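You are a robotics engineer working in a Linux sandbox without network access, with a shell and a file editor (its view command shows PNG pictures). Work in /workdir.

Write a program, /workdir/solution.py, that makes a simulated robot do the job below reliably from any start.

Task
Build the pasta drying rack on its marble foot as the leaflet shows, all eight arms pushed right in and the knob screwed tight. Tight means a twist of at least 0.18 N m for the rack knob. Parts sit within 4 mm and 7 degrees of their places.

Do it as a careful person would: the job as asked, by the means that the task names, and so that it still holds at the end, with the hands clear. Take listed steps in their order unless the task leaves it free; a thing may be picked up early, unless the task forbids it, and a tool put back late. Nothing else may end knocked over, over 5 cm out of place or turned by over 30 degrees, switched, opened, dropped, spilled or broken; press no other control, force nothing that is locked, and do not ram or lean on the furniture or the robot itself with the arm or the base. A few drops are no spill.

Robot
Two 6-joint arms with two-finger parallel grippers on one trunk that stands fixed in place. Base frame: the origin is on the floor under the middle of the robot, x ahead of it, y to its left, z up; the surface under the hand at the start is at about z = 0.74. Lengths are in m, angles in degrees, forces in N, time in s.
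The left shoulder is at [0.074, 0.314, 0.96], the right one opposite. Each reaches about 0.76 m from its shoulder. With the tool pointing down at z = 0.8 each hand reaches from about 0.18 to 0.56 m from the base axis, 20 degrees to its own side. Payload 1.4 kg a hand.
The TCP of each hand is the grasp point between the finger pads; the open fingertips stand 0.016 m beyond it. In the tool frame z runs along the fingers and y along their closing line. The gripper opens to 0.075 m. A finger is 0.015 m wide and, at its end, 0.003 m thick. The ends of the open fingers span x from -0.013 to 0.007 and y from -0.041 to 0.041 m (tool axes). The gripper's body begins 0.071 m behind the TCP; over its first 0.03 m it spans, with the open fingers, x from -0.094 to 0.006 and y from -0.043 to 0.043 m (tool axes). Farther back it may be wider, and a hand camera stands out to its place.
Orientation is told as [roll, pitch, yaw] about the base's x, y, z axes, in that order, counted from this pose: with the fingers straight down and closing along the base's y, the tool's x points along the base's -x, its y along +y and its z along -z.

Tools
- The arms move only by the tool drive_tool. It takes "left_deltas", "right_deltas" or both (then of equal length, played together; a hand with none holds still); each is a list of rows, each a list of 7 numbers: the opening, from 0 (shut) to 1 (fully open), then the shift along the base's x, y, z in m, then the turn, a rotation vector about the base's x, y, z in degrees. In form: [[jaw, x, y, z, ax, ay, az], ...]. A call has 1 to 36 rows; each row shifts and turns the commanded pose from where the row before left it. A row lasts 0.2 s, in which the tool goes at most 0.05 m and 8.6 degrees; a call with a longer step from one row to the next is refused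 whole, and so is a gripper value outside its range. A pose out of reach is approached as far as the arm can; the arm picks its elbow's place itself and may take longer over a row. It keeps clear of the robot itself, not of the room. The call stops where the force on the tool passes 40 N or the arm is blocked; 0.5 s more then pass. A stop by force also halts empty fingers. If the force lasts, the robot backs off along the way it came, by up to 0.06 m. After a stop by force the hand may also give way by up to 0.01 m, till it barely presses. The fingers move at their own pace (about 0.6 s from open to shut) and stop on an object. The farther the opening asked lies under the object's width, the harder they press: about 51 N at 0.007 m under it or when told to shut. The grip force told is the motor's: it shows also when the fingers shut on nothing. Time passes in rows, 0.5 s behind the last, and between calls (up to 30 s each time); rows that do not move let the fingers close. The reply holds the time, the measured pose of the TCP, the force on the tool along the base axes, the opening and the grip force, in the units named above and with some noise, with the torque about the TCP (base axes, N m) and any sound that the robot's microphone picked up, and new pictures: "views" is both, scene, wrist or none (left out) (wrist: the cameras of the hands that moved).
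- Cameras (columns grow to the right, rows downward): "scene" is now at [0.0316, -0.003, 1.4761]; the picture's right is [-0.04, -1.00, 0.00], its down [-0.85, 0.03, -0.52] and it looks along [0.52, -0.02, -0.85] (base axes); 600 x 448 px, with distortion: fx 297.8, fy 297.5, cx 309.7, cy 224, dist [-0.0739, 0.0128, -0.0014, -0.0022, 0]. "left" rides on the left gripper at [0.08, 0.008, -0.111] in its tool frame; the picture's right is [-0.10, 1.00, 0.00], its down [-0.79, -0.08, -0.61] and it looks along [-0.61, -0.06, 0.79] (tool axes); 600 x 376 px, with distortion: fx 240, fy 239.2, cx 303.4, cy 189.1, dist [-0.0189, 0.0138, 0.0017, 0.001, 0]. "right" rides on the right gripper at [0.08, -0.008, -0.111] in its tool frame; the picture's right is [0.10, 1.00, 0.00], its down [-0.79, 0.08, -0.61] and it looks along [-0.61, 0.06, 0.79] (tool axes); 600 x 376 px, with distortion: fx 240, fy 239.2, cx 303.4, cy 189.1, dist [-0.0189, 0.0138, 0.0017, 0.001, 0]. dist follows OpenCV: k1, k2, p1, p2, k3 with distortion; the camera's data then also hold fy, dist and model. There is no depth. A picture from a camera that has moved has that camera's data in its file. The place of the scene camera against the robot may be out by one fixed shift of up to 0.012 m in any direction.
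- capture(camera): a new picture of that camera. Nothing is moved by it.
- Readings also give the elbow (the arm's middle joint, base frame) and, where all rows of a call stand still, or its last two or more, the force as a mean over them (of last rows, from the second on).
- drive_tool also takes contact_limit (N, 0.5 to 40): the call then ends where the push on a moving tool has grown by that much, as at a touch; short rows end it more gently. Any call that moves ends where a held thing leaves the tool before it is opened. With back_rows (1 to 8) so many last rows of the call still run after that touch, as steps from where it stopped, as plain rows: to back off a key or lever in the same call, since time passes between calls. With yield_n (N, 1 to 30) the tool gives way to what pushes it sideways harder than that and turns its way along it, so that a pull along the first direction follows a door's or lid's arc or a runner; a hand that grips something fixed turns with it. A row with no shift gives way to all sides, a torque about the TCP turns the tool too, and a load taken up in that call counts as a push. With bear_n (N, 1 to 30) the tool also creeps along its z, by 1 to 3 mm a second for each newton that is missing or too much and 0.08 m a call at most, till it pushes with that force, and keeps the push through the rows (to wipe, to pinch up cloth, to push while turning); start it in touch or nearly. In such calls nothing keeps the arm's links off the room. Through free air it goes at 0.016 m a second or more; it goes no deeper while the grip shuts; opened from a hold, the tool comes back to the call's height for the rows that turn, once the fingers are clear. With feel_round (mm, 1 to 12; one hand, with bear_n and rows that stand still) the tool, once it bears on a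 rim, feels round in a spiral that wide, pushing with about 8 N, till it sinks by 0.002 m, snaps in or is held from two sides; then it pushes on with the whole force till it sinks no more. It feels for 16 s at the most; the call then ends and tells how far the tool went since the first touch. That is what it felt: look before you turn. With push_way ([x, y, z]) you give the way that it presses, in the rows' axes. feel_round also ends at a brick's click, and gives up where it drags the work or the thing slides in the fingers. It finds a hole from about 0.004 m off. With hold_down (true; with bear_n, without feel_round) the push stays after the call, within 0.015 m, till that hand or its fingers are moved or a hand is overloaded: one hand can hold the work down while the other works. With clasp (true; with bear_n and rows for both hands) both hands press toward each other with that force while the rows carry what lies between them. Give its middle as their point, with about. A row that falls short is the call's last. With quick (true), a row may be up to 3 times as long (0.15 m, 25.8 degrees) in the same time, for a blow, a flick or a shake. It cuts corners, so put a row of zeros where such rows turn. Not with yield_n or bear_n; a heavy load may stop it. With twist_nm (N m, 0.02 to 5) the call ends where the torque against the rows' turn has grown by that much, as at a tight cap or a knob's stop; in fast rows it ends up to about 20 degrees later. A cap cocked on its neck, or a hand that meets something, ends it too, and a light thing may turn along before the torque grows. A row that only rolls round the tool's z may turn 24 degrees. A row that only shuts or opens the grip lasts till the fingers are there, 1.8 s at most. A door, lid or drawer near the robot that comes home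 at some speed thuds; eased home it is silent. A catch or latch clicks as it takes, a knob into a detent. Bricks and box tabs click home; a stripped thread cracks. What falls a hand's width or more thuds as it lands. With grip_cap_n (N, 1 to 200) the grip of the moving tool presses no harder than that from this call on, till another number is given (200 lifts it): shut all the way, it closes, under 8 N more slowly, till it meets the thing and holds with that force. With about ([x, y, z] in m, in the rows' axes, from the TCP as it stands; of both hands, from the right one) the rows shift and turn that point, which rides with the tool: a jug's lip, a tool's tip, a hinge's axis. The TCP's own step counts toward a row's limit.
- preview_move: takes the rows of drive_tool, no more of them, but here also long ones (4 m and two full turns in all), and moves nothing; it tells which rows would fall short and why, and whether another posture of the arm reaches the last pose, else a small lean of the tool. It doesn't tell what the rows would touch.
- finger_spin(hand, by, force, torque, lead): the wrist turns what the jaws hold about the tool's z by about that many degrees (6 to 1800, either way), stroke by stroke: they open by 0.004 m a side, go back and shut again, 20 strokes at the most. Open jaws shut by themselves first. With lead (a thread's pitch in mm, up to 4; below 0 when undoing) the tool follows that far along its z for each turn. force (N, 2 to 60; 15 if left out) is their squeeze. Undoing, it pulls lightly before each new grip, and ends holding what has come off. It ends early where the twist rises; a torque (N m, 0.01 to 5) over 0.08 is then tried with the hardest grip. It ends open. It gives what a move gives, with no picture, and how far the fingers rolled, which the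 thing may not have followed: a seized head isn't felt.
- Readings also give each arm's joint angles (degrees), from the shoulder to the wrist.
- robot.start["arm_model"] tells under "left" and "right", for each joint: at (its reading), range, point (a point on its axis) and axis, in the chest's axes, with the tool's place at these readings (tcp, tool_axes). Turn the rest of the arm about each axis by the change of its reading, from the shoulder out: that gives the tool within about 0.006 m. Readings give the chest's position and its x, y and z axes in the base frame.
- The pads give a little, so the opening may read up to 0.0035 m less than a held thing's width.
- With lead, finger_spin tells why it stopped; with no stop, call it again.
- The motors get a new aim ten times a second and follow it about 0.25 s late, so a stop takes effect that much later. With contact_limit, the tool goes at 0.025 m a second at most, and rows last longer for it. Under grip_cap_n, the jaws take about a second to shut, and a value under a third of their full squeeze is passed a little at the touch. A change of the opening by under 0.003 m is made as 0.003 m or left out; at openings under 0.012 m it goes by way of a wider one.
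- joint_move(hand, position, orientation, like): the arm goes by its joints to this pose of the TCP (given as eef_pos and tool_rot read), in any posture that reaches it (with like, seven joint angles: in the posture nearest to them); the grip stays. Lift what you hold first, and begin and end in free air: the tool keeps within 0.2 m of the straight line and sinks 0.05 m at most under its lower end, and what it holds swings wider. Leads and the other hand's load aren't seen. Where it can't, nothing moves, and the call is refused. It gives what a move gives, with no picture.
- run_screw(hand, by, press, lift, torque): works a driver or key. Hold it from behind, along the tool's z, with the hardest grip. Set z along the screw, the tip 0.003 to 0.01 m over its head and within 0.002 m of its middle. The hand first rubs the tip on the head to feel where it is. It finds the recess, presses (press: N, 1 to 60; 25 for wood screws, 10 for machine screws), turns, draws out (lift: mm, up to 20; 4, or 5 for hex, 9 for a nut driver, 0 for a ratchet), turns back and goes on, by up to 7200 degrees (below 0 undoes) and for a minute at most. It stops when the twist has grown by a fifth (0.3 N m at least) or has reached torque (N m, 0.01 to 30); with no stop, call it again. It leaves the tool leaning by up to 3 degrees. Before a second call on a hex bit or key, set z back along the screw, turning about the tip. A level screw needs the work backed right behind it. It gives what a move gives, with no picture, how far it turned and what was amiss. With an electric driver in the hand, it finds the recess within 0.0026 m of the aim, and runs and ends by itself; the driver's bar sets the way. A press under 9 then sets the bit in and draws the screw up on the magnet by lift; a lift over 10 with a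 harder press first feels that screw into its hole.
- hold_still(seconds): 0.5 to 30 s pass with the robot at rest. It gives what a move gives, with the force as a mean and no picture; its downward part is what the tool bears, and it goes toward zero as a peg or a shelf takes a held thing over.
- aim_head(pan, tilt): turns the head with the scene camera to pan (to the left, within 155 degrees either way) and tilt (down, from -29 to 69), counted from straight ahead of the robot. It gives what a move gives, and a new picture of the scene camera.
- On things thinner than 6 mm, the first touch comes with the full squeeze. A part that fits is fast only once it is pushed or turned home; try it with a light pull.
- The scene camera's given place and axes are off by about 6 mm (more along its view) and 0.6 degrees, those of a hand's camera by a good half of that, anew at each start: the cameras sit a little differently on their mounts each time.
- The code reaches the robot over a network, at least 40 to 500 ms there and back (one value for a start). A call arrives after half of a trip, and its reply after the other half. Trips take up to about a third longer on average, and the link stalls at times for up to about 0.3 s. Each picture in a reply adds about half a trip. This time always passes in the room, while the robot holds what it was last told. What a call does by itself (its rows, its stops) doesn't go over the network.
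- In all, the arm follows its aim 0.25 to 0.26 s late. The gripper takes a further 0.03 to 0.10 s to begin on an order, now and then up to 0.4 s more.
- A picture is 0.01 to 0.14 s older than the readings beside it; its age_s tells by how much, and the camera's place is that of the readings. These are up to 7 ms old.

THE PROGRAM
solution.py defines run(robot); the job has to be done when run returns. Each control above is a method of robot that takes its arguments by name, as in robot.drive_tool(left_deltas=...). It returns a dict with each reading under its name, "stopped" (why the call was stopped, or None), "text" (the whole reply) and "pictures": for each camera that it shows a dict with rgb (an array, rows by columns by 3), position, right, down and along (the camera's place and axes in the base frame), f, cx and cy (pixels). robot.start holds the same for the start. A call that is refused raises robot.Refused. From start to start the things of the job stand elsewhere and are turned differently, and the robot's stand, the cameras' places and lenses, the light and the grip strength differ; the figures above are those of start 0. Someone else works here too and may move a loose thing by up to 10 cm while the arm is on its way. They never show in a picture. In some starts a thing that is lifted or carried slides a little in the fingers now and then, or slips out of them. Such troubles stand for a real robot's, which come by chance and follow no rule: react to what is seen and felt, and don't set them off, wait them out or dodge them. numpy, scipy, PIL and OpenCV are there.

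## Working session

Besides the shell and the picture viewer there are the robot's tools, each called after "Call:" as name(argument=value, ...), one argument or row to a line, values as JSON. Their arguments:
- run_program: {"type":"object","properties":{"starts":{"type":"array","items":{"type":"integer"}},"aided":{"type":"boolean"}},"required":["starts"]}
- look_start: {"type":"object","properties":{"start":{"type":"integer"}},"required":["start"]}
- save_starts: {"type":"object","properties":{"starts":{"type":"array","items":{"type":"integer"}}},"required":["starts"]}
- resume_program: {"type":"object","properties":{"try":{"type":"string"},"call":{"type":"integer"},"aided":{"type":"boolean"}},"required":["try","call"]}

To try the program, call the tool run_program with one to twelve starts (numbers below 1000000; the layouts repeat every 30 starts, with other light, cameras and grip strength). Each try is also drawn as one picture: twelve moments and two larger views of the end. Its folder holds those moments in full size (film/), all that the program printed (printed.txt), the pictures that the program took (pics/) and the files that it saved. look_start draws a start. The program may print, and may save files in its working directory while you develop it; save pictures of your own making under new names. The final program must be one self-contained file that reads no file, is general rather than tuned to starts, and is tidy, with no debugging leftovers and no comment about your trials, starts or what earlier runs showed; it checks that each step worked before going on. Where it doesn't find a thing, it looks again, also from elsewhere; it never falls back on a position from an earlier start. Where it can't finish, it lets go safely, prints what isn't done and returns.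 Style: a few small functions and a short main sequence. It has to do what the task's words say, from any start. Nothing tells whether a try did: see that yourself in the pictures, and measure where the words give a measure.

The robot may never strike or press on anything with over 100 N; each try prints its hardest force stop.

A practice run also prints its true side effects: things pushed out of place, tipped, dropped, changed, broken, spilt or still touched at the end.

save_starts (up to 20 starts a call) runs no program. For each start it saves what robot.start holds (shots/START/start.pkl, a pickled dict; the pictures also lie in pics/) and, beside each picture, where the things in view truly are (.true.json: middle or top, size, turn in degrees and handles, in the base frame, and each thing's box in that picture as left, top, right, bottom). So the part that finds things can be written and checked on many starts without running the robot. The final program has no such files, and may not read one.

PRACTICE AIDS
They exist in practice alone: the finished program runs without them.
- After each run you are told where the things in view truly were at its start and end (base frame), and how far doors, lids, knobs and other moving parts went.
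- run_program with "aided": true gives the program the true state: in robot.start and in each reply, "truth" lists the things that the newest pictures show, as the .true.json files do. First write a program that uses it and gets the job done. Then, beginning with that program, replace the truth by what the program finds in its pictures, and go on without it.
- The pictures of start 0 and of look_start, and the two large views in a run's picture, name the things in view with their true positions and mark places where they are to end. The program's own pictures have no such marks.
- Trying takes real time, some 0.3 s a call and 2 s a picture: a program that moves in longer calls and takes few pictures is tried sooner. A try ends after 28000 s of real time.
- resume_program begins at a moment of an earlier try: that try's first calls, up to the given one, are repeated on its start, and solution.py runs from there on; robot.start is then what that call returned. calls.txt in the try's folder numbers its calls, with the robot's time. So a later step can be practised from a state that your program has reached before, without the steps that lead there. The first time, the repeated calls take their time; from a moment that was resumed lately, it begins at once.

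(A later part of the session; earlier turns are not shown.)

```bash
cd /workdir; ls; wc -l src/*.py exp/*.py; cat src/a_geom.py src/b_vision.py
```

```text
__pycache__
build.py
dev.py
exp
old
pics
runs
shots
solution.py
src
start0
tmp
  147 src/a_geom.py
  227 src/b_vision.py
   28 src/c_parts.py
   71 src/d_arm.py
  135 src/e_belief.py
  166 src/g_cell.py
  105 src/h_hand.py
   71 src/i_job.py
   10 exp/e1.py
   12 exp/e2.py
   20 exp/e3.py
   18 exp/e4.py
   85 exp/harness.py
 1095 total
import cv2
import numpy as np
from scipy.spatial import ConvexHull
from scipy.spatial.distance import cdist
from scipy.spatial.transform import Rotation

# ---------------------------------------------------------------- geometry

X, Y, Z = np.eye(3)
TOOL_DOWN = np.diag([-1.0, 1.0, -1.0])


def unit(v):
    v = np.asarray(v, float)
    return v / np.maximum(np.linalg.norm(v, axis=-1, keepdims=True), 1e-12)


def turn(vector):
    """Rotation matrix of a rotation vector in degrees."""
    return cv2.Rodrigues(np.radians(np.asarray(vector, float)))[0]


def turn_of(matrix):
    return Rotation.from_matrix(matrix[:3, :3]).as_rotvec(degrees=True)


def frame(position=(0, 0, 0), rotation=None):
    pose = np.eye(4)
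    pose[:3, 3] = position
    if rotation is not None:
        pose[:3, :3] = rotation
    return pose


def standing(x, y, z, yaw):
    return frame((x, y, z), turn(Z * yaw))


def inv(pose):
    return frame(-pose[:3, :3].T @ pose[:3, 3], pose[:3, :3].T)


def carry(pose, points):
    return np.asarray(points) @ pose[:3, :3].T + pose[:3, 3]


def nudged(pose, step):
    """The pose shifted by step[:3] and turned about its origin by step[3:], in the outer axes."""
    return frame(pose[:3, 3] + step[:3], turn(step[3:]) @ pose[:3, :3])


def step_between(a, b):
    return np.r_[b[:3, 3] - a[:3, 3], turn_of(b[:3, :3] @ a[:3, :3].T)]


def bearing(vector):
    return float(np.degrees(np.arctan2(vector[1], vector[0])))


def heading(angle):
    return turn(Z * angle) @ X


def wrap(angle, period=360.0):
    return (angle + period / 2) % period - period / 2


# ---------------------------------------------------------------- shapes


class Shape:
    """Points along the edges of a thing, and the convex solids it is made of.

    An edge row holds: point, direction, the normals of its two faces, roundness, material."""

    def __init__(self, edges=None, solids=()):
        self.edges = np.zeros((0, 14)) if edges is None else np.asarray(edges)
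        self.solids = list(solids)

    def __add__(self, other):
        return Shape(np.vstack([self.edges, other.edges]), self.solids + other.solids)

    def at(self, pose):
        edges = self.edges.copy()
        edges[:, :12] = (edges[:, :12].reshape(-1, 3) @ pose[:3, :3].T).reshape(-1, 12)
        edges[:, :3] += pose[:3, 3]
        return Shape(edges, [planes @ inv(pose) for planes in self.solids])

    def only(self, keep):
        return Shape(self.edges[keep(self.edges[:, :3])], self.solids)

    def blind(self):
        """The same thing as a mere obstacle to sight."""
        return Shape(None, self.solids)


WOOD, STONE, BORE, BOARD, DARK = range(5)


def ring(sides, width, bevel=0.0):
    """Corners of a regular polygon, given its width across flats; a bevel cuts its corners off."""
    angle = (np.arange(sides) + 0.5) * 2 * np.pi / sides
    corners = np.c_[np.cos(angle), np.sin(angle), np.zeros(sides)] * width / 2 / np.cos(np.pi / sides)
    if not bevel:
        return corners
    cut = [corners + bevel * unit(np.roll(corners, k, 0) - corners) for k in (1, -1)]
    return np.stack(cut, 1).reshape(-1, 3)


def edge_rows(a, b, face, other, rounded, material, step):
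    count = max(1, round(np.linalg.norm(b - a) / step))
    points = a + np.outer((np.arange(count) + 0.5) / count, b - a)
    return np.c_[points, np.tile(np.r_[unit(b - a), face, other, rounded, material], (count, 1))]


def hull_planes(points):
    return np.unique(ConvexHull(points).equations.round(6), axis=0)


def loft(sides, levels, material=WOOD, step=0.002, bevel=0.0):
    """A convex body along z, from (height, width) levels. Blunt edges show only in its outline."""
    rings = [ring(sides, width, bevel) + Z * z for z, width in levels]
    count = len(rings[0])
    faces = [np.tile(-Z, (count, 1))]
    faces += [unit(np.cross(np.roll(a, -1, 0) - a, b - a)) for a, b in zip(rings, rings[1:])]
    faces += [np.tile(Z, (count, 1))]
    rows = []
    for k, corners in enumerate(rings):
        for i in range(count):
            below, above = faces[k][i], faces[k + 1][i]
            rows.append(edge_rows(corners[i], corners[(i + 1) % count], below, above,
                                  below @ above > 0.6, material, step))
            if k:
                rows.append(edge_rows(rings[k - 1][i], corners[i], faces[k][i - 1], below,
                                      sides > 8 or bevel > 0, material, step))
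    return Shape(np.vstack(rows), [hull_planes(np.vstack(rings))])


def opening(sides, width, pose, step=0.002):
    """The rim of a hole in the face whose outward normal is the pose's z."""
    corners = ring(sides, width)
    rows = [edge_rows(a, b, Z, Z, False, BORE, step) for a, b in zip(corners, np.roll(corners, -1, 0))]
    return Shape(np.vstack(rows)).at(pose)


def block(points):
    return Shape(None, [hull_planes(np.asarray(points, float))])
# ---------------------------------------------------------------- pictures


def blur(image, sigma):
    return cv2.GaussianBlur(image, (0, 0), sigma)


def ramp(values, low, high):
    return np.clip((values - low) / (high - low), 0, 1)


def sample(image, pixels, how=cv2.INTER_LINEAR):
    grid = pixels.reshape(len(pixels), -1, 2).astype(np.float32)
    found = cv2.remap(image, grid, None, how, borderMode=cv2.BORDER_REPLICATE)
    return found.reshape(pixels.shape[:-1] + image.shape[2:])


class Picture:
    """A camera's picture, with maps of its materials. The green table gives the white balance."""

    def __init__(self, data, grey=None):
        axes = np.array([data["right"], data["down"], data["along"]]).T
        self.pose = frame(data["position"], Rotation.from_matrix(axes).as_matrix())
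        self.focal = np.array([data["f"], data.get("fy", data["f"])], float)
        self.centre = np.array([data["cx"], data["cy"]], float) - 0.5
        self.dist = np.array(data.get("dist", np.zeros(5)), float)
        self.rgb = np.asarray(data["rgb"]).astype(np.float32)
        self.size = np.array(self.rgb.shape[1::-1])
        self.light = self.rgb.mean(2)
        logs = np.log(blur(self.rgb, 0.7) + 12)
        tint = logs[..., :2] - logs[..., 1:]
        self.grey = self.white_balance(tint, grey)
        self.red, self.yellow = np.moveaxis(tint - self.grey, 2, 0)
        self.wood = ramp(self.red + self.yellow, 0.12, 0.27) * ramp(self.red, -0.01, 0.04)
        self.table = ramp(self.red - 0.3 * self.yellow, -0.045, -0.105) * ramp(self.light, 15, 35)
        plain = (1 - self.wood) * (1 - self.table)
        self.materials = {WOOD: self.wood, STONE: (1 - self.table) * ramp(self.light, 25, 55),
                          BOARD: 1 - self.table, DARK: plain * ramp(self.light, 95, 45)}
        self.detail = np.dstack([0.17 * np.sqrt(self.light + 6), self.red, 0.7 * self.yellow])
        self.slopes = {}

    def white_balance(self, tint, known):
        lit = tint[::3, ::3][self.light[::3, ::3] > 70]
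        limit = np.percentile(lit[:, 0], 20) if known is None else known[0] - 0.08
        table = lit[lit[:, 0] < limit]
        if known is not None and len(table) < 2500:
            return known
        return (np.median(table, 0) + [0.13, -0.05]).astype(np.float32)

    def pixels(self, points):
        """Where points given in the camera's frame appear."""
        flat = np.clip(points[..., :2] / np.maximum(points[..., 2:], 1e-3), -1.8, 1.8)
        x, y = flat[..., 0], flat[..., 1]
        k1, k2, p1, p2, k3 = self.dist
        r2 = x * x + y * y
        radial = 1 + r2 * (k1 + r2 * (k2 + r2 * k3))
        bent = np.stack([x * radial + 2 * p1 * x * y + p2 * (r2 + 2 * x * x),
                         y * radial + 2 * p2 * x * y + p1 * (r2 + 2 * y * y)], -1)
        return bent * self.focal + self.centre

    def rays(self, pixels):
        """Directions, in the camera's frame, in which pixels look."""
        pixels = np.atleast_2d(np.asarray(pixels, float))
        rays = np.c_[(pixels - self.centre) / self.focal, np.ones(len(pixels))]
        for _ in range(12):
            rays[:, :2] += (pixels - self.pixels(rays)) / self.focal
        return rays

    def inside(self, pixels, margin=3):
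        return np.all((pixels > margin) & (pixels < self.size - 1 - margin), -1)

    def slope(self, material, scale):
        """Gradient of a material's map, and the strength of edges by direction, at a scale in pixels."""
        if (material, scale) not in self.slopes:
            image = blur(self.materials.get(material, 0 * self.wood), scale) * 2.5 * scale
            gy, gx = np.gradient(image)
            if scale not in self.slopes:
                dy, dx = np.gradient(blur(self.detail, 0.8), axis=(0, 1))
                tensor = np.dstack([(dx * dx).sum(2), (dx * dy).sum(2), (dy * dy).sum(2)])
                tensor /= tensor[..., :1] + tensor[..., 2:] + 0.04 ** 2
                self.slopes[scale] = blur(tensor, scale) * (0.6 + 0.4 * scale)
            self.slopes[material, scale] = np.dstack([gx, gy])
        return self.slopes[material, scale], self.slopes[scale]


# ---------------------------------------------------------------- fitting shapes to pictures


def hidden(points, solids):
    """Which points (camera's frame) lie behind one of the convex solids."""
    behind = np.zeros(len(points), bool)
    for planes in solids:
        near = planes[:, 3] + 0.0004
        far = points @ planes[:, :3].T + near
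        cross = far / np.where(far == near, 1e-9, far - near)
        enter = np.where((far > 0) & (near <= 0), cross, 0).max(1, initial=0)
        leave = np.where((far <= 0) & (near > 0), cross, 1).min(1, initial=1)
        behind |= (enter < leave) & ~((far > 0) & (near > 0)).any(1)
    return behind


def masked(points, balls):
    """Which points (camera's frame) lie in or behind one of the balls."""
    depth = np.linalg.norm(points, axis=1, keepdims=True)
    along = points / depth @ balls[:, :3].T
    nearest = np.clip(along, 0, depth)
    return ((balls[:, :3] ** 2).sum(1) - 2 * nearest * along + nearest ** 2 < balls[:, 3] ** 2).any(1)


class View:
    """A picture, with the solids and balls (camera's frame) that may hide a thing in it."""

    def __init__(self, picture, solids=(), balls=np.zeros((0, 4))):
        self.picture, self.solids, self.balls = picture, list(solids), balls


class Outline:
    """The edge points of a shape that a view should show, and how steps along root's columns move them."""

    def __init__(self, view, shape, pose, root, spacing=2.5):
        picture, shape = view.picture, shape.at(pose)
        points = shape.edges[:, :3]
        facing = [(shape.edges[:, k:k + 3] * points).sum(1) < 0 for k in (6, 9)]
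        border = facing[0] ^ facing[1]
        pixels = picture.pixels(points)
        seen = np.where(shape.edges[:, 12] > 0, border, facing[0] | facing[1]) & (points[:, 2] > 0.02)
        index = np.flatnonzero(seen & picture.inside(pixels))
        along = picture.pixels(points[index] + 1e-4 * shape.edges[index, 3:6]) - pixels[index]
        cells = np.c_[pixels[index] // spacing, np.arctan2(along[:, 1], along[:, 0]) % np.pi // 0.8, border[index]]
        kept = np.unique(cells @ [1e6, 1e2, 10, 1], return_index=True)[1]
        kept = kept[~masked(points[index[kept]], view.balls)]
        kept = kept[~hidden(points[index[kept]], shape.solids + view.solids)]
        edges, points = shape.edges[index[kept]], points[index[kept]]
        self.picture, self.pixels, self.border = picture, pixels[index[kept]], border[index[kept]]
        self.material = edges[:, 13].astype(int)
        outward = picture.pixels(points + 1e-4 * (edges[:, 6:9] + edges[:, 9:12])) - self.pixels
        self.normals = unit(along[kept])[:, ::-1] * [1, -1]
        self.normals *= np.where((outward * self.normals).sum(1) < 0, -1, 1)[:, None]
        moves = root[:3].T[:, None] + np.cross(np.radians(root[3:]).T[:, None], points - pose[:3, 3])
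        self.motion = np.moveaxis(picture.pixels(points + 0.01 * moves) - self.pixels, 0, 2) / 0.01
        self.rates = np.einsum("ij,ijk->ik", self.normals, self.motion)

    def __len__(self):
        return len(self.pixels)

    def match(self, steps, scale):
        """How well the outline, moved by each of the steps, lies on the picture's edges."""
        score = np.zeros(len(steps))
        for material in np.unique(self.material):
            own = self.material == material
            nx, ny = self.normals[own].T
            pixels = self.pixels[own] + np.moveaxis(self.motion[own] @ steps.T, 2, 0)
            slope, tensor = (sample(image, pixels) for image in self.picture.slope(material, scale))
            contrast = -(slope[..., 0] * nx + slope[..., 1] * ny) * self.border[own]
            edge = tensor[..., 0] * (nx * nx - 0.3) + 2 * tensor[..., 1] * nx * ny + tensor[..., 2] * (ny * ny - 0.3)
            score += (contrast + 0.6 * edge).sum(1)
        return score / len(self)

    def offsets(self, reach):
        """For each point: how far off the most fitting edge lies, how sure that is, and its drop in brightness."""
        picture, run = self.picture, np.arange(-reach - 2, reach + 2.1, 0.5)
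        line = self.pixels[:, None] + run[:, None] * self.normals[:, None]
        side = (self.normals[:, ::-1] * [1, -1])[:, None]
        profile = sum(sample(picture.detail, line + k * side, cv2.INTER_CUBIC) for k in (-1, 0, 1)) / 3
        strength = np.linalg.norm(profile[:, 5:-3] - profile[:, 3:-5], axis=2)
        merit = strength / (strength + 0.1) * np.exp(-0.7 * (run[4:-4] / reach) ** 2)
        for material in np.intersect1d(self.material, list(picture.materials)):
            own = (self.material == material) & self.border
            if own.any():
                share = sample(picture.materials[material], line[own])
                merit[own] *= (0.25 + 0.75 * share[:, :-8]) * (1 - 0.35 * share[:, 8:])
        peak = (strength[:, 1:-1] >= strength[:, :-2]) & (strength[:, 1:-1] > strength[:, 2:])
        best = (merit[:, 1:-1] * peak).argmax(1)
        rows = np.arange(len(best))
        a, b, c = (strength[rows, best + k] for k in range(3))
        offset = run[5:-5][best] + 0.25 * np.clip((a - c) / np.minimum(a - 2 * b + c, -1e-6), -1, 1)
        inner, outer = profile[rows, best + 1, 0] ** 2, profile[rows, best + 9, 0] ** 2
        return offset, ramp(b, 0.015, 0.09) * peak[rows, best], (inner - outer) / (inner + outer)


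class Fit:
    """Lays a shape onto a view, from an expected pose (camera's frame) that may be off by root @ x, x of unit spread.

    Gives x, its covariance, the pose, and the share of the outline that lies on edges."""

    GLARE = 0.84  # pixels by which the bright side of an edge spreads

    def __init__(self, view, shape, pose, root):
        self.outline = lambda spacing: Outline(view, shape, nudged(pose, root @ self.x), root, spacing)
        self.root, self.x, self.covariance = root, np.zeros(root.shape[1]), np.eye(root.shape[1])
        self.quality, self.count = 0.0, 0
        self.search()
        for reach in (4, 3, 2, 2):
            self.settle(reach)
        self.pose = nudged(pose, root @ self.x)

    def search(self):
        """Coarse alignment: narrow a cloud of guesses down to where the outline lies on edges."""
        random, cloud = np.random.default_rng(0), np.eye(len(self.x))
        for _ in range(14):
            outline = self.outline(4)
            play = np.sqrt(((outline.rates @ cloud) ** 2).sum() / max(len(outline), 1))
            if play < 0.8:
                return
            scale = min((1, 1.5, 2.5, 4, 6, 9), key=lambda s: abs(s - 0.4 * play))
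            steps = random.standard_normal((700, len(self.x))) @ cloud.T
            score = outline.match(steps, scale) - 0.004 * ((self.x + steps) ** 2).sum(1)
            best = steps[np.argsort(-score)[:45]]
            self.x = self.x + best.mean(0)
            cloud = np.linalg.cholesky(np.cov(best.T) + 0.08 * cloud @ cloud.T + 1e-9 * np.eye(len(self.x)))

    def settle(self, reach):
        """Robust least squares, with some allowance for glare, a swollen outline and a shifted picture."""
        outline, size = self.outline(2.5), len(self.x)
        self.quality, self.count = 0.0, len(outline)
        if self.count < 6:
            return
        offset, sure, drop = outline.offsets(reach)
        offset -= self.GLARE * drop
        rates = np.c_[outline.rates, 0.25 * drop, 0.2 * outline.border, 0.2 * outline.normals]
        before, step = np.r_[self.x, np.zeros(4)], np.zeros(size + 4)
        for _ in range(6):
            weight = sure / (1 + ((offset - rates @ step) / (0.25 * reach)) ** 2) ** 2 / (0.5 + self.count / 150)
            covariance = np.linalg.inv((rates.T * weight) @ rates + np.eye(size + 4))
            step = covariance @ (rates.T @ (weight * offset) - before)
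        self.x, self.covariance = self.x + step[:size], covariance[:size, :size]
        self.quality = (sure * (np.abs(offset - rates @ step) < 0.8)).sum() / max(self.count, 20)
```

```bash
cd /workdir; cat src/c_parts.py src/d_arm.py src/e_belief.py
```

```text
# ---------------------------------------------------------------- the parts of the rack (m)

TABLE, BOARD_TOP = 0.74, 0.748
SOCKET_FLOOR, BLOCK_TOP = 0.024, 0.052
SHOULDER, SPINDLE_TOP, POST_TOP = 0.1615, 0.261, 0.283
HUB_FACE, ARM_END, HOLE_DEPTH = 0.030, 0.080, 0.020
ALONG_X = frame(rotation=turn(Y * 90))


def hub_shape(hole_angle):
    shape = loft(8, [(-0.015, 0.0602), (0.015, 0.0602)]) + opening(4, 0.0149, frame(Z * 0.015))
    for k in range(4):
        shape += opening(16, 0.013, standing(0, 0, 0, hole_angle + 90 * k) @ frame(X * HUB_FACE) @ ALONG_X)
    return shape


FOOT = (loft(4, [(0, 0.15), (SOCKET_FLOOR, 0.15)], STONE, 0.004, 0.0022)
        + loft(4, [(SOCKET_FLOOR, 0.056), (BLOCK_TOP, 0.056)]) + opening(4, 0.021, frame(Z * BLOCK_TOP)))
POST = (loft(4, [(0, 0.0164), (0.003, 0.02), (0.028, 0.02)])
        + loft(4, [(0.028, 0.028), (SHOULDER, 0.028)], bevel=0.0009)
        + loft(4, [(SHOULDER, 0.014), (SPINDLE_TOP - 0.004, 0.014), (SPINDLE_TOP, 0.0094)])
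        + loft(16, [(SPINDLE_TOP, 0.008), (POST_TOP, 0.008)]))
LIGHT_HUB, DARK_HUB = hub_shape(0), hub_shape(45)
SPACER = loft(32, [(-0.02, 0.034), (0.02, 0.034)]) + opening(24, 0.0205, frame(Z * 0.02))
WASHER = loft(32, [(-0.004, 0.044), (0.004, 0.044)]) + opening(12, 0.0092, frame(Z * 0.004))
KNOB = loft(24, [(-0.015, 0.03), (-0.008, 0.034), (0.006, 0.034), (0.012, 0.024), (0.015, 0.008)])
DOWEL = loft(24, [(-ARM_END, 0.009), (0.0015 - ARM_END, 0.012), (ARM_END - 0.0015, 0.012), (ARM_END, 0.009)],
             step=0.003).at(ALONG_X)
# ---------------------------------------------------------------- an arm's build

UPPER_ARM, FOREARM, WRIST_LINK = np.array([0, 0, 0.264]), np.array([0.245, 0, 0.06]), 0.074
WRIST_TO_TCP = np.array([0.044, 0, 0.166])
JOINT_RANGE = np.array([[-140, 140], [-88, 118], [-88, 85], [-88, 88], [-88, 88], [-118, 118]], float)
JOINT_AXES = (Z, Y, Y, Y, Z, X)
LINKS = (0.02 * X, UPPER_ARM, FOREARM, WRIST_LINK * X, 0 * X, turn(Y * 90) @ WRIST_TO_TCP)
FULL_GAP = 0.075


def shoulder(side):
    return np.array([0.06, 0.3 * side, 0.96])


def linkage(joints, side):
    """The tool's pose, with a point on each joint's axis and those axes."""
    rotation, points, axes = np.eye(3), [shoulder(side)], []
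    for angle, axis, link in zip(joints, JOINT_AXES, LINKS):
        axes.append(rotation @ axis)
        rotation = rotation @ turn(axis * angle)
        points.append(points[-1] + rotation @ link)
    return frame(points[-1], rotation @ ALONG_X[:3, :3]), np.array(points[:-1]), np.array(axes)


def joints_for(pose, side):
    """Joint angles for a tool pose, and the degrees to spare to the nearest limit (below 0: out of reach)."""
    wrist = carry(pose, -WRIST_TO_TCP) - shoulder(side)
    swing = bearing(wrist)
    back = turn(Z * -swing)
    tool = back @ pose[:3, :3] @ ALONG_X[:3, :3].T
    pitch, yaw = np.degrees([np.arctan2(-tool[2, 0], tool[0, 0]), np.arcsin(np.clip(tool[1, 0], -1, 1))])
    roll = np.degrees(np.arctan2(-tool[1, 2], tool[1, 1]))
    far, _, high = back @ wrist - LINKS[0] - turn(Y * pitch) @ LINKS[3]
    span, upper, fore = np.hypot(far, high), UPPER_ARM[2], np.linalg.norm(FOREARM)
    cosines = [(upper ** 2 + span ** 2 - fore ** 2) / (2 * upper * span),
               (span ** 2 - upper ** 2 - fore ** 2) / (2 * upper * fore)]
    lift, bend = np.degrees(np.arccos(np.clip(cosines, -1, 1)))
    lean, elbow = bearing((high, far)) - lift, bend - bearing(FOREARM[::-2])
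    joints = np.array([swing, lean, elbow, wrap(pitch - lean - elbow), yaw, roll])
    spare = np.minimum(joints - JOINT_RANGE[:, 0], JOINT_RANGE[:, 1] - joints).min()
    return joints, min(spare, (upper + fore - span - 0.006) * 1000)


def beads(a, b, radius, spacing=1.0):
    count = int(np.ceil(np.linalg.norm(np.subtract(b, a)) / radius / spacing)) + 1
    return np.c_[np.linspace(a, b, count), np.full(count, radius)]


FINGER = np.vstack([beads((0.007 - r, r, z), (far + r, r, z), r, 1.3) for z, far, r in (
    (0.014, -0.001, 0.002), (0.010, -0.005, 0.0025), (0.005, -0.009, 0.003), (0.0, -0.014, 0.004),
    (-0.006, -0.022, 0.005), (-0.013, -0.032, 0.0065), (-0.021, -0.046, 0.009), (-0.032, -0.075, 0.012))])
PALM = np.vstack([beads((x, -0.048, -0.064), (x, 0.048, -0.064), 0.021) for x in (-0.012, -0.044, -0.076)]
                 + [beads((-0.044, 0, -0.09), (-0.044, 0, -0.18), 0.033)])


def hand_balls(gap, side):
    """Balls (x, y, z, radius) that fill the gripper and its camera, in the tool's frame."""
    finger = FINGER + [0, gap / 2, 0, 0]
    camera = np.array([0.085, 0.008 * side, -0.12])
    return np.vstack([finger, finger * [1, -1, 1, 1], PALM, beads(camera, (-0.01, 0, -0.1), 0.01), [*camera, 0.022]])


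def link_balls(joints, side):
    _, points, axes = linkage(joints, side)
    knuckle = points[2] + 0.06 * unit(turn(axes[2] * -76) @ (points[3] - points[2]))
    return np.vstack([beads(points[1], points[2], 0.045), beads(knuckle, points[3], 0.043),
                      beads(points[4], points[4] + 0.045 * axes[4], 0.034)])


def moved(balls, pose):
    return np.c_[carry(pose, balls[:, :3]), balls[:, 3]]
# ---------------------------------------------------------------- what is known about arms, cameras and parts


def spreads(shift, tilt):
    """Six spreads from those of a shift (mm) and a turn (degrees), each one number or three."""
    return np.r_[np.ones(3) * shift / 1000, np.ones(3) * tilt]


class Belief:
    """All the small unknown errors, with their joint covariance: a Kalman filter."""

    def __init__(self):
        self.mean, self.covariance = np.zeros(0), np.zeros((0, 0))

    def add(self, spread):
        slots = np.arange(len(spread)) + len(self.mean)
        self.mean, self.covariance = np.pad(self.mean, (0, len(slots))), np.pad(self.covariance, (0, len(slots)))
        self.blur(slots, spread)
        return slots

    def blur(self, slots, spread, keep=1.0):
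        """Keeps only that share of what is known about the slots, and adds doubt."""
        self.mean[slots] *= keep
        self.covariance[slots] *= keep
        self.covariance[:, slots] *= keep
        self.covariance[slots, slots] += np.square(spread)

    def doubt(self, pose_of, slots):
        """The root of a pose's covariance, and how the errors follow a step along its columns."""
        pose, rates = pose_of(), np.zeros((6, len(self.mean)))
        for slot in slots:
            self.mean[slot] += 1e-5
            rates[:, slot] = step_between(pose, pose_of()) / 1e-5
            self.mean[slot] -= 1e-5
        root = np.linalg.cholesky(rates @ self.covariance @ rates.T + np.diag(spreads(0.15, 0.1) ** 2))
        return root, np.linalg.solve(root, rates @ self.covariance).T

    def learn(self, gain, fit):
        self.mean += gain @ fit.x
        self.covariance -= gain @ (np.eye(6) - fit.covariance) @ gain.T


class Body:
    """Something that rests on or is held by another body (or the room), at a pose known only roughly."""

    def __init__(self, belief, name, shape=None):
        self.belief, self.name, self.shape = belief, name, shape
        self.own = belief.add(np.zeros(6))
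        self.holder = self.pivot = self.rest = None

    def place(self, holder, pose, spread, about=None):
        """The spread is in the holder's axes, about the body's origin or the given point of the holder."""
        local = pose if holder is None else inv(holder.pose) @ pose
        self.holder, self.pivot = holder, frame(local[:3, 3] if about is None else about)
        self.rest = inv(self.pivot) @ local
        self.belief.blur(self.own, spread, keep=0)

    def loosen(self, spread):
        self.belief.blur(self.own, spread)

    @property
    def pose(self):
        local = nudged(self.pivot, self.belief.mean[self.own]) @ self.rest
        return local if self.holder is None else self.holder.pose @ local

    @property
    def position(self):
        return self.pose[:3, 3]

    @property
    def slots(self):
        return set(self.own) | (set() if self.holder is None else self.holder.slots)

    def rides_on(self, other):
        return self is other or (isinstance(self.holder, Body) and self.holder.rides_on(other)) or self.holder is other


class Arm:
    """An arm as read and as it truly stands: its joints are offset and sag, and some play is left over."""

    PLAY = spreads(1.6, 0.35)

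    def __init__(self, belief, name, start):
        self.belief, self.name, self.side = belief, name, 1 if name == "left" else -1
        self.flaws = belief.add(np.r_[np.full(6, 1.5), 0.3, 0.4, 1.0, 1.0, spreads(3, 0.3)])
        self.play = belief.add(self.PLAY)
        self.slots = set(self.flaws) | set(self.play)
        self.read, self.jaw = None, 1.0
        self.take_readings(start)
        self.mount = inv(self.read) @ Picture(start["pictures"][name]).pose
        self.camera = Body(belief, name)
        self.camera.place(self, self.pose @ self.mount, spreads(2.5, 0.3))

    def take_readings(self, reply):
        self.gap, self.squeeze = reply[self.name + "_finger_gap"], reply[self.name + "_finger_force"]
        self.force = np.array(reply.get(self.name + "_mean force", reply[self.name + "_contact_force"]))
        rotation = Rotation.from_euler("xyz", reply[self.name + "_tool_rot"], degrees=True).as_matrix()
        self.now_at(frame(reply[self.name + "_eef_pos"], rotation @ TOOL_DOWN))

    def now_at(self, read):
        if self.read is not None:
            step = step_between(self.read, read)
            keep = np.exp(-np.linalg.norm(step[:3]) / 0.25 - np.linalg.norm(step[3:]) / 70)
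            self.belief.blur(self.play, self.PLAY * np.sqrt(1 - keep ** 2), keep)
        self.read, self.effects = read, self.flaw_effects(read)

    def flaw_effects(self, read):
        """How each flaw shifts and turns the tool at this reading."""
        _, points, axes = linkage(joints_for(read, self.side)[0], self.side)
        joints = np.vstack([np.cross(np.radians(axes), read[:3, 3] - points).T, axes.T])
        weights = np.array([1.2, 1.0, 0.4, 0.4, 1.0])[:, None] * -9.8 * Z
        centres = np.array([points[1:3].mean(0), points[2:4].mean(0), *points[3:5], carry(read, (-0.044, 0, -0.1))])
        loads = [axes[j] @ np.cross(centres[k:] - points[j], weights[k:]).sum(0)
                 for j, k in ((1, 0), (2, 1), (3, 3), (4, 4))]
        stand = np.eye(6)
        stand[:3, 3:] = np.cross(np.radians(np.eye(3)), read[:3, 3] - points[0]).T
        return np.c_[joints, joints[:, 1:5] * loads, stand]

    def error(self, effects):
        return effects @ self.belief.mean[self.flaws] + self.belief.mean[self.play]

    @property
    def pose(self):
        return nudged(self.read, self.error(self.effects))

    def reading_for(self, pose):
        read = pose
        for _ in range(3):
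            read = nudged(pose, -self.error(self.flaw_effects(read)))
        return read

    def balls(self, pose=None, gap=None):
        pose = self.pose if pose is None else pose
        hand = moved(hand_balls(self.gap if gap is None else gap, self.side), pose)
        return np.vstack([hand, link_balls(joints_for(pose, self.side)[0], self.side)])
```

```bash
cd /workdir; cat src/g_cell.py src/h_hand.py src/i_job.py
```

```text
# ---------------------------------------------------------------- the robot at its table


class Trouble(Exception):
    """A step did not work out."""


class Lost(Trouble):
    """A part is not where it was thought to be."""

    def __init__(self, part):
        super().__init__(f"the {part.name} is not where it was")
        self.part = part


def tool_at(position, head, pitch, roll=0.0):
    """A tool pose: fingers tilted by pitch from straight down toward the heading, then rolled about themselves."""
    return frame(position, turn(Z * head) @ turn(Y * -pitch) @ TOOL_DOWN @ turn(Z * roll))


def shifted(pose, shift):
    return frame(pose[:3, 3] + shift, pose[:3, :3])


def swung(pose, centre, angle):
    """The pose turned about the upright through a point."""
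    return frame(centre, turn(Z * angle)) @ frame(-np.asarray(centre)) @ pose


class Cell:
    """The robot's arms and cameras, and the parts found so far."""

    def __init__(self, robot):
        self.robot, self.belief = robot, Belief()
        self.left, self.right = self.arms = [Arm(self.belief, name, robot.start) for name in ("left", "right")]
        self.head = Body(self.belief, "scene")
        self.parts, self.greys = [], {}
        for name, data in robot.start["pictures"].items():
            self.greys[name] = Picture(data).grey

    def other(self, arm):
        return self.left if arm is self.right else self.right

    def call(self, control, **arguments):
        try:
            reply = getattr(self.robot, control)(**arguments)
        except self.robot.Refused as refusal:
            raise Trouble(f"{control} was refused: {refusal}") from None
        for arm in self.arms:
            if arm.name + "_eef_pos" in reply:
                arm.take_readings(reply)
        return reply

    # ------------------------------------------------------------ seeing

    def picture(self, camera):
        picture = Picture(self.call("capture", camera=camera.name)["pictures"][camera.name], self.greys[camera.name])
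        self.greys[camera.name] = picture.grey
        if camera.holder is not None:
            camera.holder.now_at(picture.pose @ inv(camera.holder.mount))
        return picture

    def view(self, camera, picture, without=None):
        back = inv(camera.pose)
        solids = [planes @ inv(back @ part.pose) for part in self.parts if part is not without
                  for planes in part.shape.solids]
        balls = moved(np.vstack([arm.balls() for arm in self.arms]), back) + [0, 0, 0, 0.001]
        return View(picture, solids, balls[balls[:, 2] > 2.2 * balls[:, 3]])

    def measure(self, camera, picture, part):
        """Learns from a part's outline. True if it is there, False if it is not, None if it is out of sight."""
        def relative():
            return inv(camera.pose) @ part.pose
        root, gain = self.belief.doubt(relative, part.slots ^ camera.slots)
        fit = Fit(self.view(camera, picture, part), part.shape, relative(), root)
        self.fit = fit
        if fit.count < 14:
            return None
        if fit.quality < 0.42 or np.linalg.norm(fit.x) > 6:
            return False
        self.belief.learn(gain, fit)
        return True

    def look(self, camera, *parts):
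        picture = self.picture(camera)
        return [self.measure(camera, picture, part) for part in parts]

    # ------------------------------------------------------------ room to move

    def clearance_test(self, arm, ignore=(), gap=None, floor=BOARD_TOP):
        """A function telling how near the arm, with what it holds, comes to anything at a tool pose."""
        held = [part for part in self.parts if part.rides_on(arm)]
        points = np.vstack([np.zeros((0, 3))] + [carry(inv(arm.pose) @ part.pose, part.shape.edges[::7, :3])
                                                 for part in held])
        solids = [planes @ inv(part.pose) for part in self.parts if part not in held and part not in ignore
                  for planes in part.shape.solids] + [np.array([[0, 0, 1, -floor]])]
        starts, planes = np.cumsum([0] + [len(s) for s in solids[:-1]]), np.vstack(solids)
        others = self.other(arm).balls()

        def clearance(pose):
            balls = np.vstack([arm.balls(pose, gap), np.c_[carry(pose, points), np.zeros(len(points))]])
            apart = np.maximum.reduceat(balls[:, :3] @ planes[:, :3].T + planes[:, 3], starts, 1).min(1)
            apart = np.minimum(apart, (cdist(balls[:, :3], others[:, :3]) - others[:, 3]).min(1) - 0.01)
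            return (apart - balls[:, 3]).min()
        return clearance

    def route(self, arm, goal):
        """Tool poses to the goal along straight stretches of joint travel that keep clear of everything."""
        clearance = self.clearance_test(arm)
        first, last = (joints_for(pose, arm.side)[0] for pose in (arm.pose, goal))
        ends = [(pose[:3, 3], clearance(pose) - 0.003) for pose in (arm.pose, goal)]

        def stretch(a, b):
            poses = []
            for joints in np.linspace(a, b, int(np.abs((b - a) * [1.5, 1.5, 1.5, 1, 1, 0.7]).max() / 4) + 2)[1:]:
                poses.append(linkage(joints, arm.side)[0])
                needed = min(0.025, *(room + 0.2 * np.linalg.norm(poses[-1][:3, 3] - end) for end, room in ends))
                if clearance(poses[-1]) < needed or poses[-1][0, 3] > max(0.72, *(end[0] + 0.01 for end, _ in ends)):
                    return None
            return poses

        random = np.random.default_rng(0)
        for attempt in range(400):
            stops = np.linspace(first, last, 2 + min(attempt, 1 + attempt // 60, 2))
            stops[1:-1] += random.normal(0, min(8 + attempt, 35), stops[1:-1].shape) + [0, -10, -5, 5, 0, 0]
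            stops[1:-1] = np.clip(stops[1:-1], JOINT_RANGE[:, 0] + 8, JOINT_RANGE[:, 1] - 8)
            poses = []
            for a, b in zip(stops, stops[1:]):
                part = stretch(a, b)
                if part is None:
                    break
                poses += part
            else:
                return poses
        raise Trouble(f"no free way for the {arm.name} arm")

    # ------------------------------------------------------------ moving

    def rows(self, arm, poses, pace):
        rows, read = [], arm.read
        for pose in poses:
            step = step_between(read, read := arm.reading_for(pose))
            count = max(1, int(np.ceil(max(np.linalg.norm(step[:3]), np.linalg.norm(step[3:]) / 180) / pace)))
            rows += [[arm.jaw, *(step / count).tolist()]] * count
        return rows

    def drive(self, arm, poses, pace=0.04, **options):
        """Takes the tool through the poses, by at most pace (m) a row. Gives the reason if it was stopped."""
        rows = self.rows(arm, poses, pace) + [[arm.jaw, 0, 0, 0, 0, 0, 0]] * 2
        for first in range(0, len(rows), 36):
            stopped = self.call("drive_tool", **{arm.name + "_deltas": rows[first:first + 36]}, **options)["stopped"]
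            if stopped:
                return stopped
        return None

    def travel(self, arm, goal):
        stopped = self.drive(arm, self.route(arm, goal))
        if stopped:
            raise Trouble(f"the {arm.name} arm was stopped: {stopped}")

    def set_jaw(self, arm, gap, **options):
        arm.jaw = gap / FULL_GAP
        self.call("drive_tool", **{arm.name + "_deltas": [[arm.jaw, 0, 0, 0, 0, 0, 0]]}, **options)

    def park(self, arm):
        self.travel(arm, tool_at((0.19, 0.56 * arm.side, 0.99), 50 * arm.side, 15))
# ---------------------------------------------------------------- taking and bringing things

IN_HAND = spreads(np.array([1.2, 0.3, 1.2]), np.array([0.4, 1.5, 0.4]))
SLIDE = spreads(np.array([2.0, 0.0, 2.0]), np.array([0.0, 3.0, 0.0]))


def bearing_from(arm, point):
    return bearing(point - shoulder(arm.side))


def spare(arm, pose):
    return joints_for(arm.reading_for(pose), arm.side)[1]


def watching(point, head, pitch, distance, roll=0.0):
    """A tool pose that has the point in plain view of the hand's camera, that far ahead of the fingers."""
    return tool_at(point, head, pitch, roll) @ frame(-Z * distance)


def cheapest(cell, arm, options, ignore=(), gap=None, floor=BOARD_TOP, margin=0.002):
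    """Of (cost, poses, choice) options, the choice whose poses are all in reach and have room, at least cost."""
    clearance, best = cell.clearance_test(arm, ignore, gap, floor), (np.inf, None)
    for cost, poses, choice in sorted(options, key=lambda option: option[0]):
        if cost >= best[0]:
            break
        if min(joints_for(pose, arm.side)[1] for pose in poses) > -4:
            reach = min(spare(arm, pose) for pose in poses)
            if reach > 2:
                room = min(clearance(pose) for pose in poses)
                cost += 3 * max(0, 12 - reach) + 1e4 * max(0, margin - room) + 500 * max(0, margin + 0.012 - room)
                best = min(best, (cost, choice), key=lambda pair: pair[0])
    if best[1] is None:
        raise Trouble(f"the {arm.name} arm cannot reach that far")
    return best[1]


def glide(cell, arm, pose, pace=0.015):
    stopped = cell.drive(arm, [pose], pace)
    if stopped:
        raise Trouble(f"the {arm.name} arm was stopped: {stopped}")


def settle(cell, arm, goal, within=0.0007):
    """Creeps to a goal, since the soft joints leave the tool a little short of its command."""
    for _ in range(4):
        miss = step_between(arm.pose, goal)
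        if np.linalg.norm(miss[:3]) < within and np.linalg.norm(miss[3:]) < 700 * within:
            return
        glide(cell, arm, goal)


def close_in(cell, arm, part, grip, gap, way=Z, others=()):
    """Brings the open fingers around a part from the given side, looking on the way."""
    arm.jaw = gap / FULL_GAP
    cell.travel(arm, shifted(part.pose @ grip, way * 0.07))
    for distance in (0.03, 0.002):
        if not any(cell.look(arm.camera, *others, part)):
            raise Lost(part)
        glide(cell, arm, shifted(part.pose @ grip, way * distance))
    settle(cell, arm, part.pose @ grip, 0.0013)


def shut_on(cell, arm, part, grip, width):
    """Shuts the fingers on a part, which they centre and square between them."""
    off = step_between(np.eye(4), inv(arm.pose) @ part.pose @ grip) * [1, 0, 1, 0, 1, 0]
    cell.set_jaw(arm, 0.0)
    if abs(arm.gap - width) > 0.004:
        cell.set_jaw(arm, min(width + 0.015, FULL_GAP))
        raise Lost(part)
    part.place(arm, arm.pose @ nudged(np.eye(4), off) @ inv(grip), IN_HAND, about=(0, 0, 0))


def take(cell, arm, part, grips, width, gap):
    """Picks a part up by the best of the (cost, tool pose) grips."""
    options = [(cost, [shifted(pose, Z * up) for up in (0, 0.03, 0.07)], pose) for cost, pose in grips]
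    grip = inv(part.pose) @ cheapest(cell, arm, options, [part], gap, part.floor)
    close_in(cell, arm, part, grip, gap)
    shut_on(cell, arm, part, grip, width)
    glide(cell, arm, shifted(arm.pose, Z * 0.06), 0.012)
    cell.look(arm.camera, part)


def tool_for(arm, part, pose):
    """Where the tool must be for the part that it holds to be at that pose."""
    return pose @ inv(part.pose) @ arm.pose


def watch(cell, arm, point, head, pitch):
    """Puts an idle hand where its camera sees the point from about that direction."""
    options = [(abs(swing) + abs(tilt) + 400 * far, [pose], pose)
               for swing in (0, -15, 15, -30, 30, 45) for tilt in (0, -10, 10, 20) for far in (0.14, 0.17, 0.2)
               for pose in [watching(point, head + swing, pitch + tilt, far)]]
    arm.jaw = 1.0
    cell.travel(arm, cheapest(cell, arm, options, gap=FULL_GAP, margin=0.03))


def line_up(cell, arm, part, target, goal_of, lift, cameras, within=0.0008):
    """Holds a part that far short of its goal, until the cameras agree that it is in line."""
    for attempt in range(4):
        settle(cell, arm, shifted(tool_for(arm, part, goal_of()), lift))
        for camera in cameras:
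            cell.look(camera, *target, part)
        miss = step_between(part.pose, shifted(goal_of(), lift))
        if np.linalg.norm(np.cross(miss[:3], unit(lift))) < within and np.linalg.norm(miss[3:]) < 1.2:
            return
# ---------------------------------------------------------------- the steps of the job

ON_TABLE = spreads(np.array([1.5, 1.5, 0.3]), np.array([0.1, 0.1, 1.0]))
SEATED = spreads(np.array([0.3, 0.3, 0.3]), np.array([0.3, 0.3, 2.0]))


def calibrate(cell, arm, foot):
    """Learns the arm's flaws from pictures of the foot in different postures."""
    for swing, pitch, roll, distance in ((0, 45, 0, 0.17), (40, 60, 30, 0.14), (-40, 60, -30, 0.14),
                                         (0, 75, 0, 0.28), (-25, 30, 50, 0.13), (25, 35, -50, 0.2)):
        centre = foot.position + Z * BLOCK_TOP
        pose = watching(centre, bearing_from(arm, centre) + swing, pitch, distance, roll)
        if spare(arm, pose) > 4:
            cell.travel(arm, pose)
            if not cell.look(arm.camera, foot)[0]:
                raise Lost(foot)


def yaw_of(part):
    return bearing(part.pose[:3, 0])


def stand_up(part, height, spread):
    """Notes that a part stands upright on the table where it is."""
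    part.place(None, standing(*part.position[:2], height, yaw_of(part)), spread)


def move_foot(cell, foot, site):
    """Slides the foot to where both hands can work on it."""
    arm = min(cell.arms, key=lambda arm: np.linalg.norm(foot.position - shoulder(arm.side)) + 0.08 * arm.side)
    angle = wrap(bearing_from(cell.right, site) - yaw_of(foot), 90)
    options = []
    for head in yaw_of(foot) + np.arange(0, 360, 90):
        for pitch in (25, 35, 45, 52):
            start = tool_at(foot.position + Z * 0.046, head, pitch)
            end = tool_at(site + Z * 0.046, head + angle, pitch)
            options.append((pitch / 5, [start, shifted(start, Z * 0.07), end, shifted(end, Z * 0.07)], start))
    grip = inv(foot.pose) @ cheapest(cell, arm, options, [foot], FULL_GAP)
    close_in(cell, arm, foot, grip, FULL_GAP)
    shut_on(cell, arm, foot, grip, 0.056)
    cell.look(arm.camera, foot)
    glide(cell, arm, shifted(swung(arm.pose, foot.position, angle), (site - foot.position) * [1, 1, 0]), 0.012)
    glide(cell, arm, arm.pose @ frame(Z * 0.0001))
    stand_up(foot, TABLE, 2 * ON_TABLE)
    cell.set_jaw(arm, FULL_GAP)
    glide(cell, arm, shifted(arm.pose, Z * 0.07))
    if not cell.look(arm.camera, foot)[0]:
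        raise Lost(foot)


def nearest_fit(base, part, arm, height, period, head):
    """The upright pose over a base, turned as the fit allows, that brings the holding hand nearest to a heading."""
    seats = [standing(0, 0, height, angle) for angle in range(0, 360, period)]
    return min(seats, key=lambda seat: abs(wrap(bearing(-tool_for(arm, part, base.pose @ seat)[:3, 0]
                                                        + tool_for(arm, part, base.pose @ seat)[:3, 2]) - head)))


def fit_post(cell, foot, post):
    arm, head = cell.right, bearing(post.pose[:3, 2])
    take(cell, arm, post, [(abs(along - 0.118) * 1000 + abs(pitch) + gap * -200,
                            tool_at(carry(post.pose, Z * along) + Z * 0.001, head, pitch))
                           for along in (0.105, 0.112, 0.118, 0.125, 0.135) for pitch in (0, 6) for gap in (0.042,)],
         0.028, 0.042)
    seat = nearest_fit(foot, post, arm, SOCKET_FLOOR, 90, bearing_from(arm, foot.position))
    cell.travel(arm, shifted(tool_for(arm, post, foot.pose @ seat), Z * 0.06))
    watch(cell, cell.left, foot.position + Z * 0.085, bearing_from(arm, foot.position) - 90, 40)
    post.loosen(SLIDE)
    for camera in (cell.left.camera, arm.camera):
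        cell.look(camera, foot, post)
    line_up(cell, arm, post, [foot], lambda: foot.pose @ seat, Z * 0.034, [cell.left.camera])
    return seat
```

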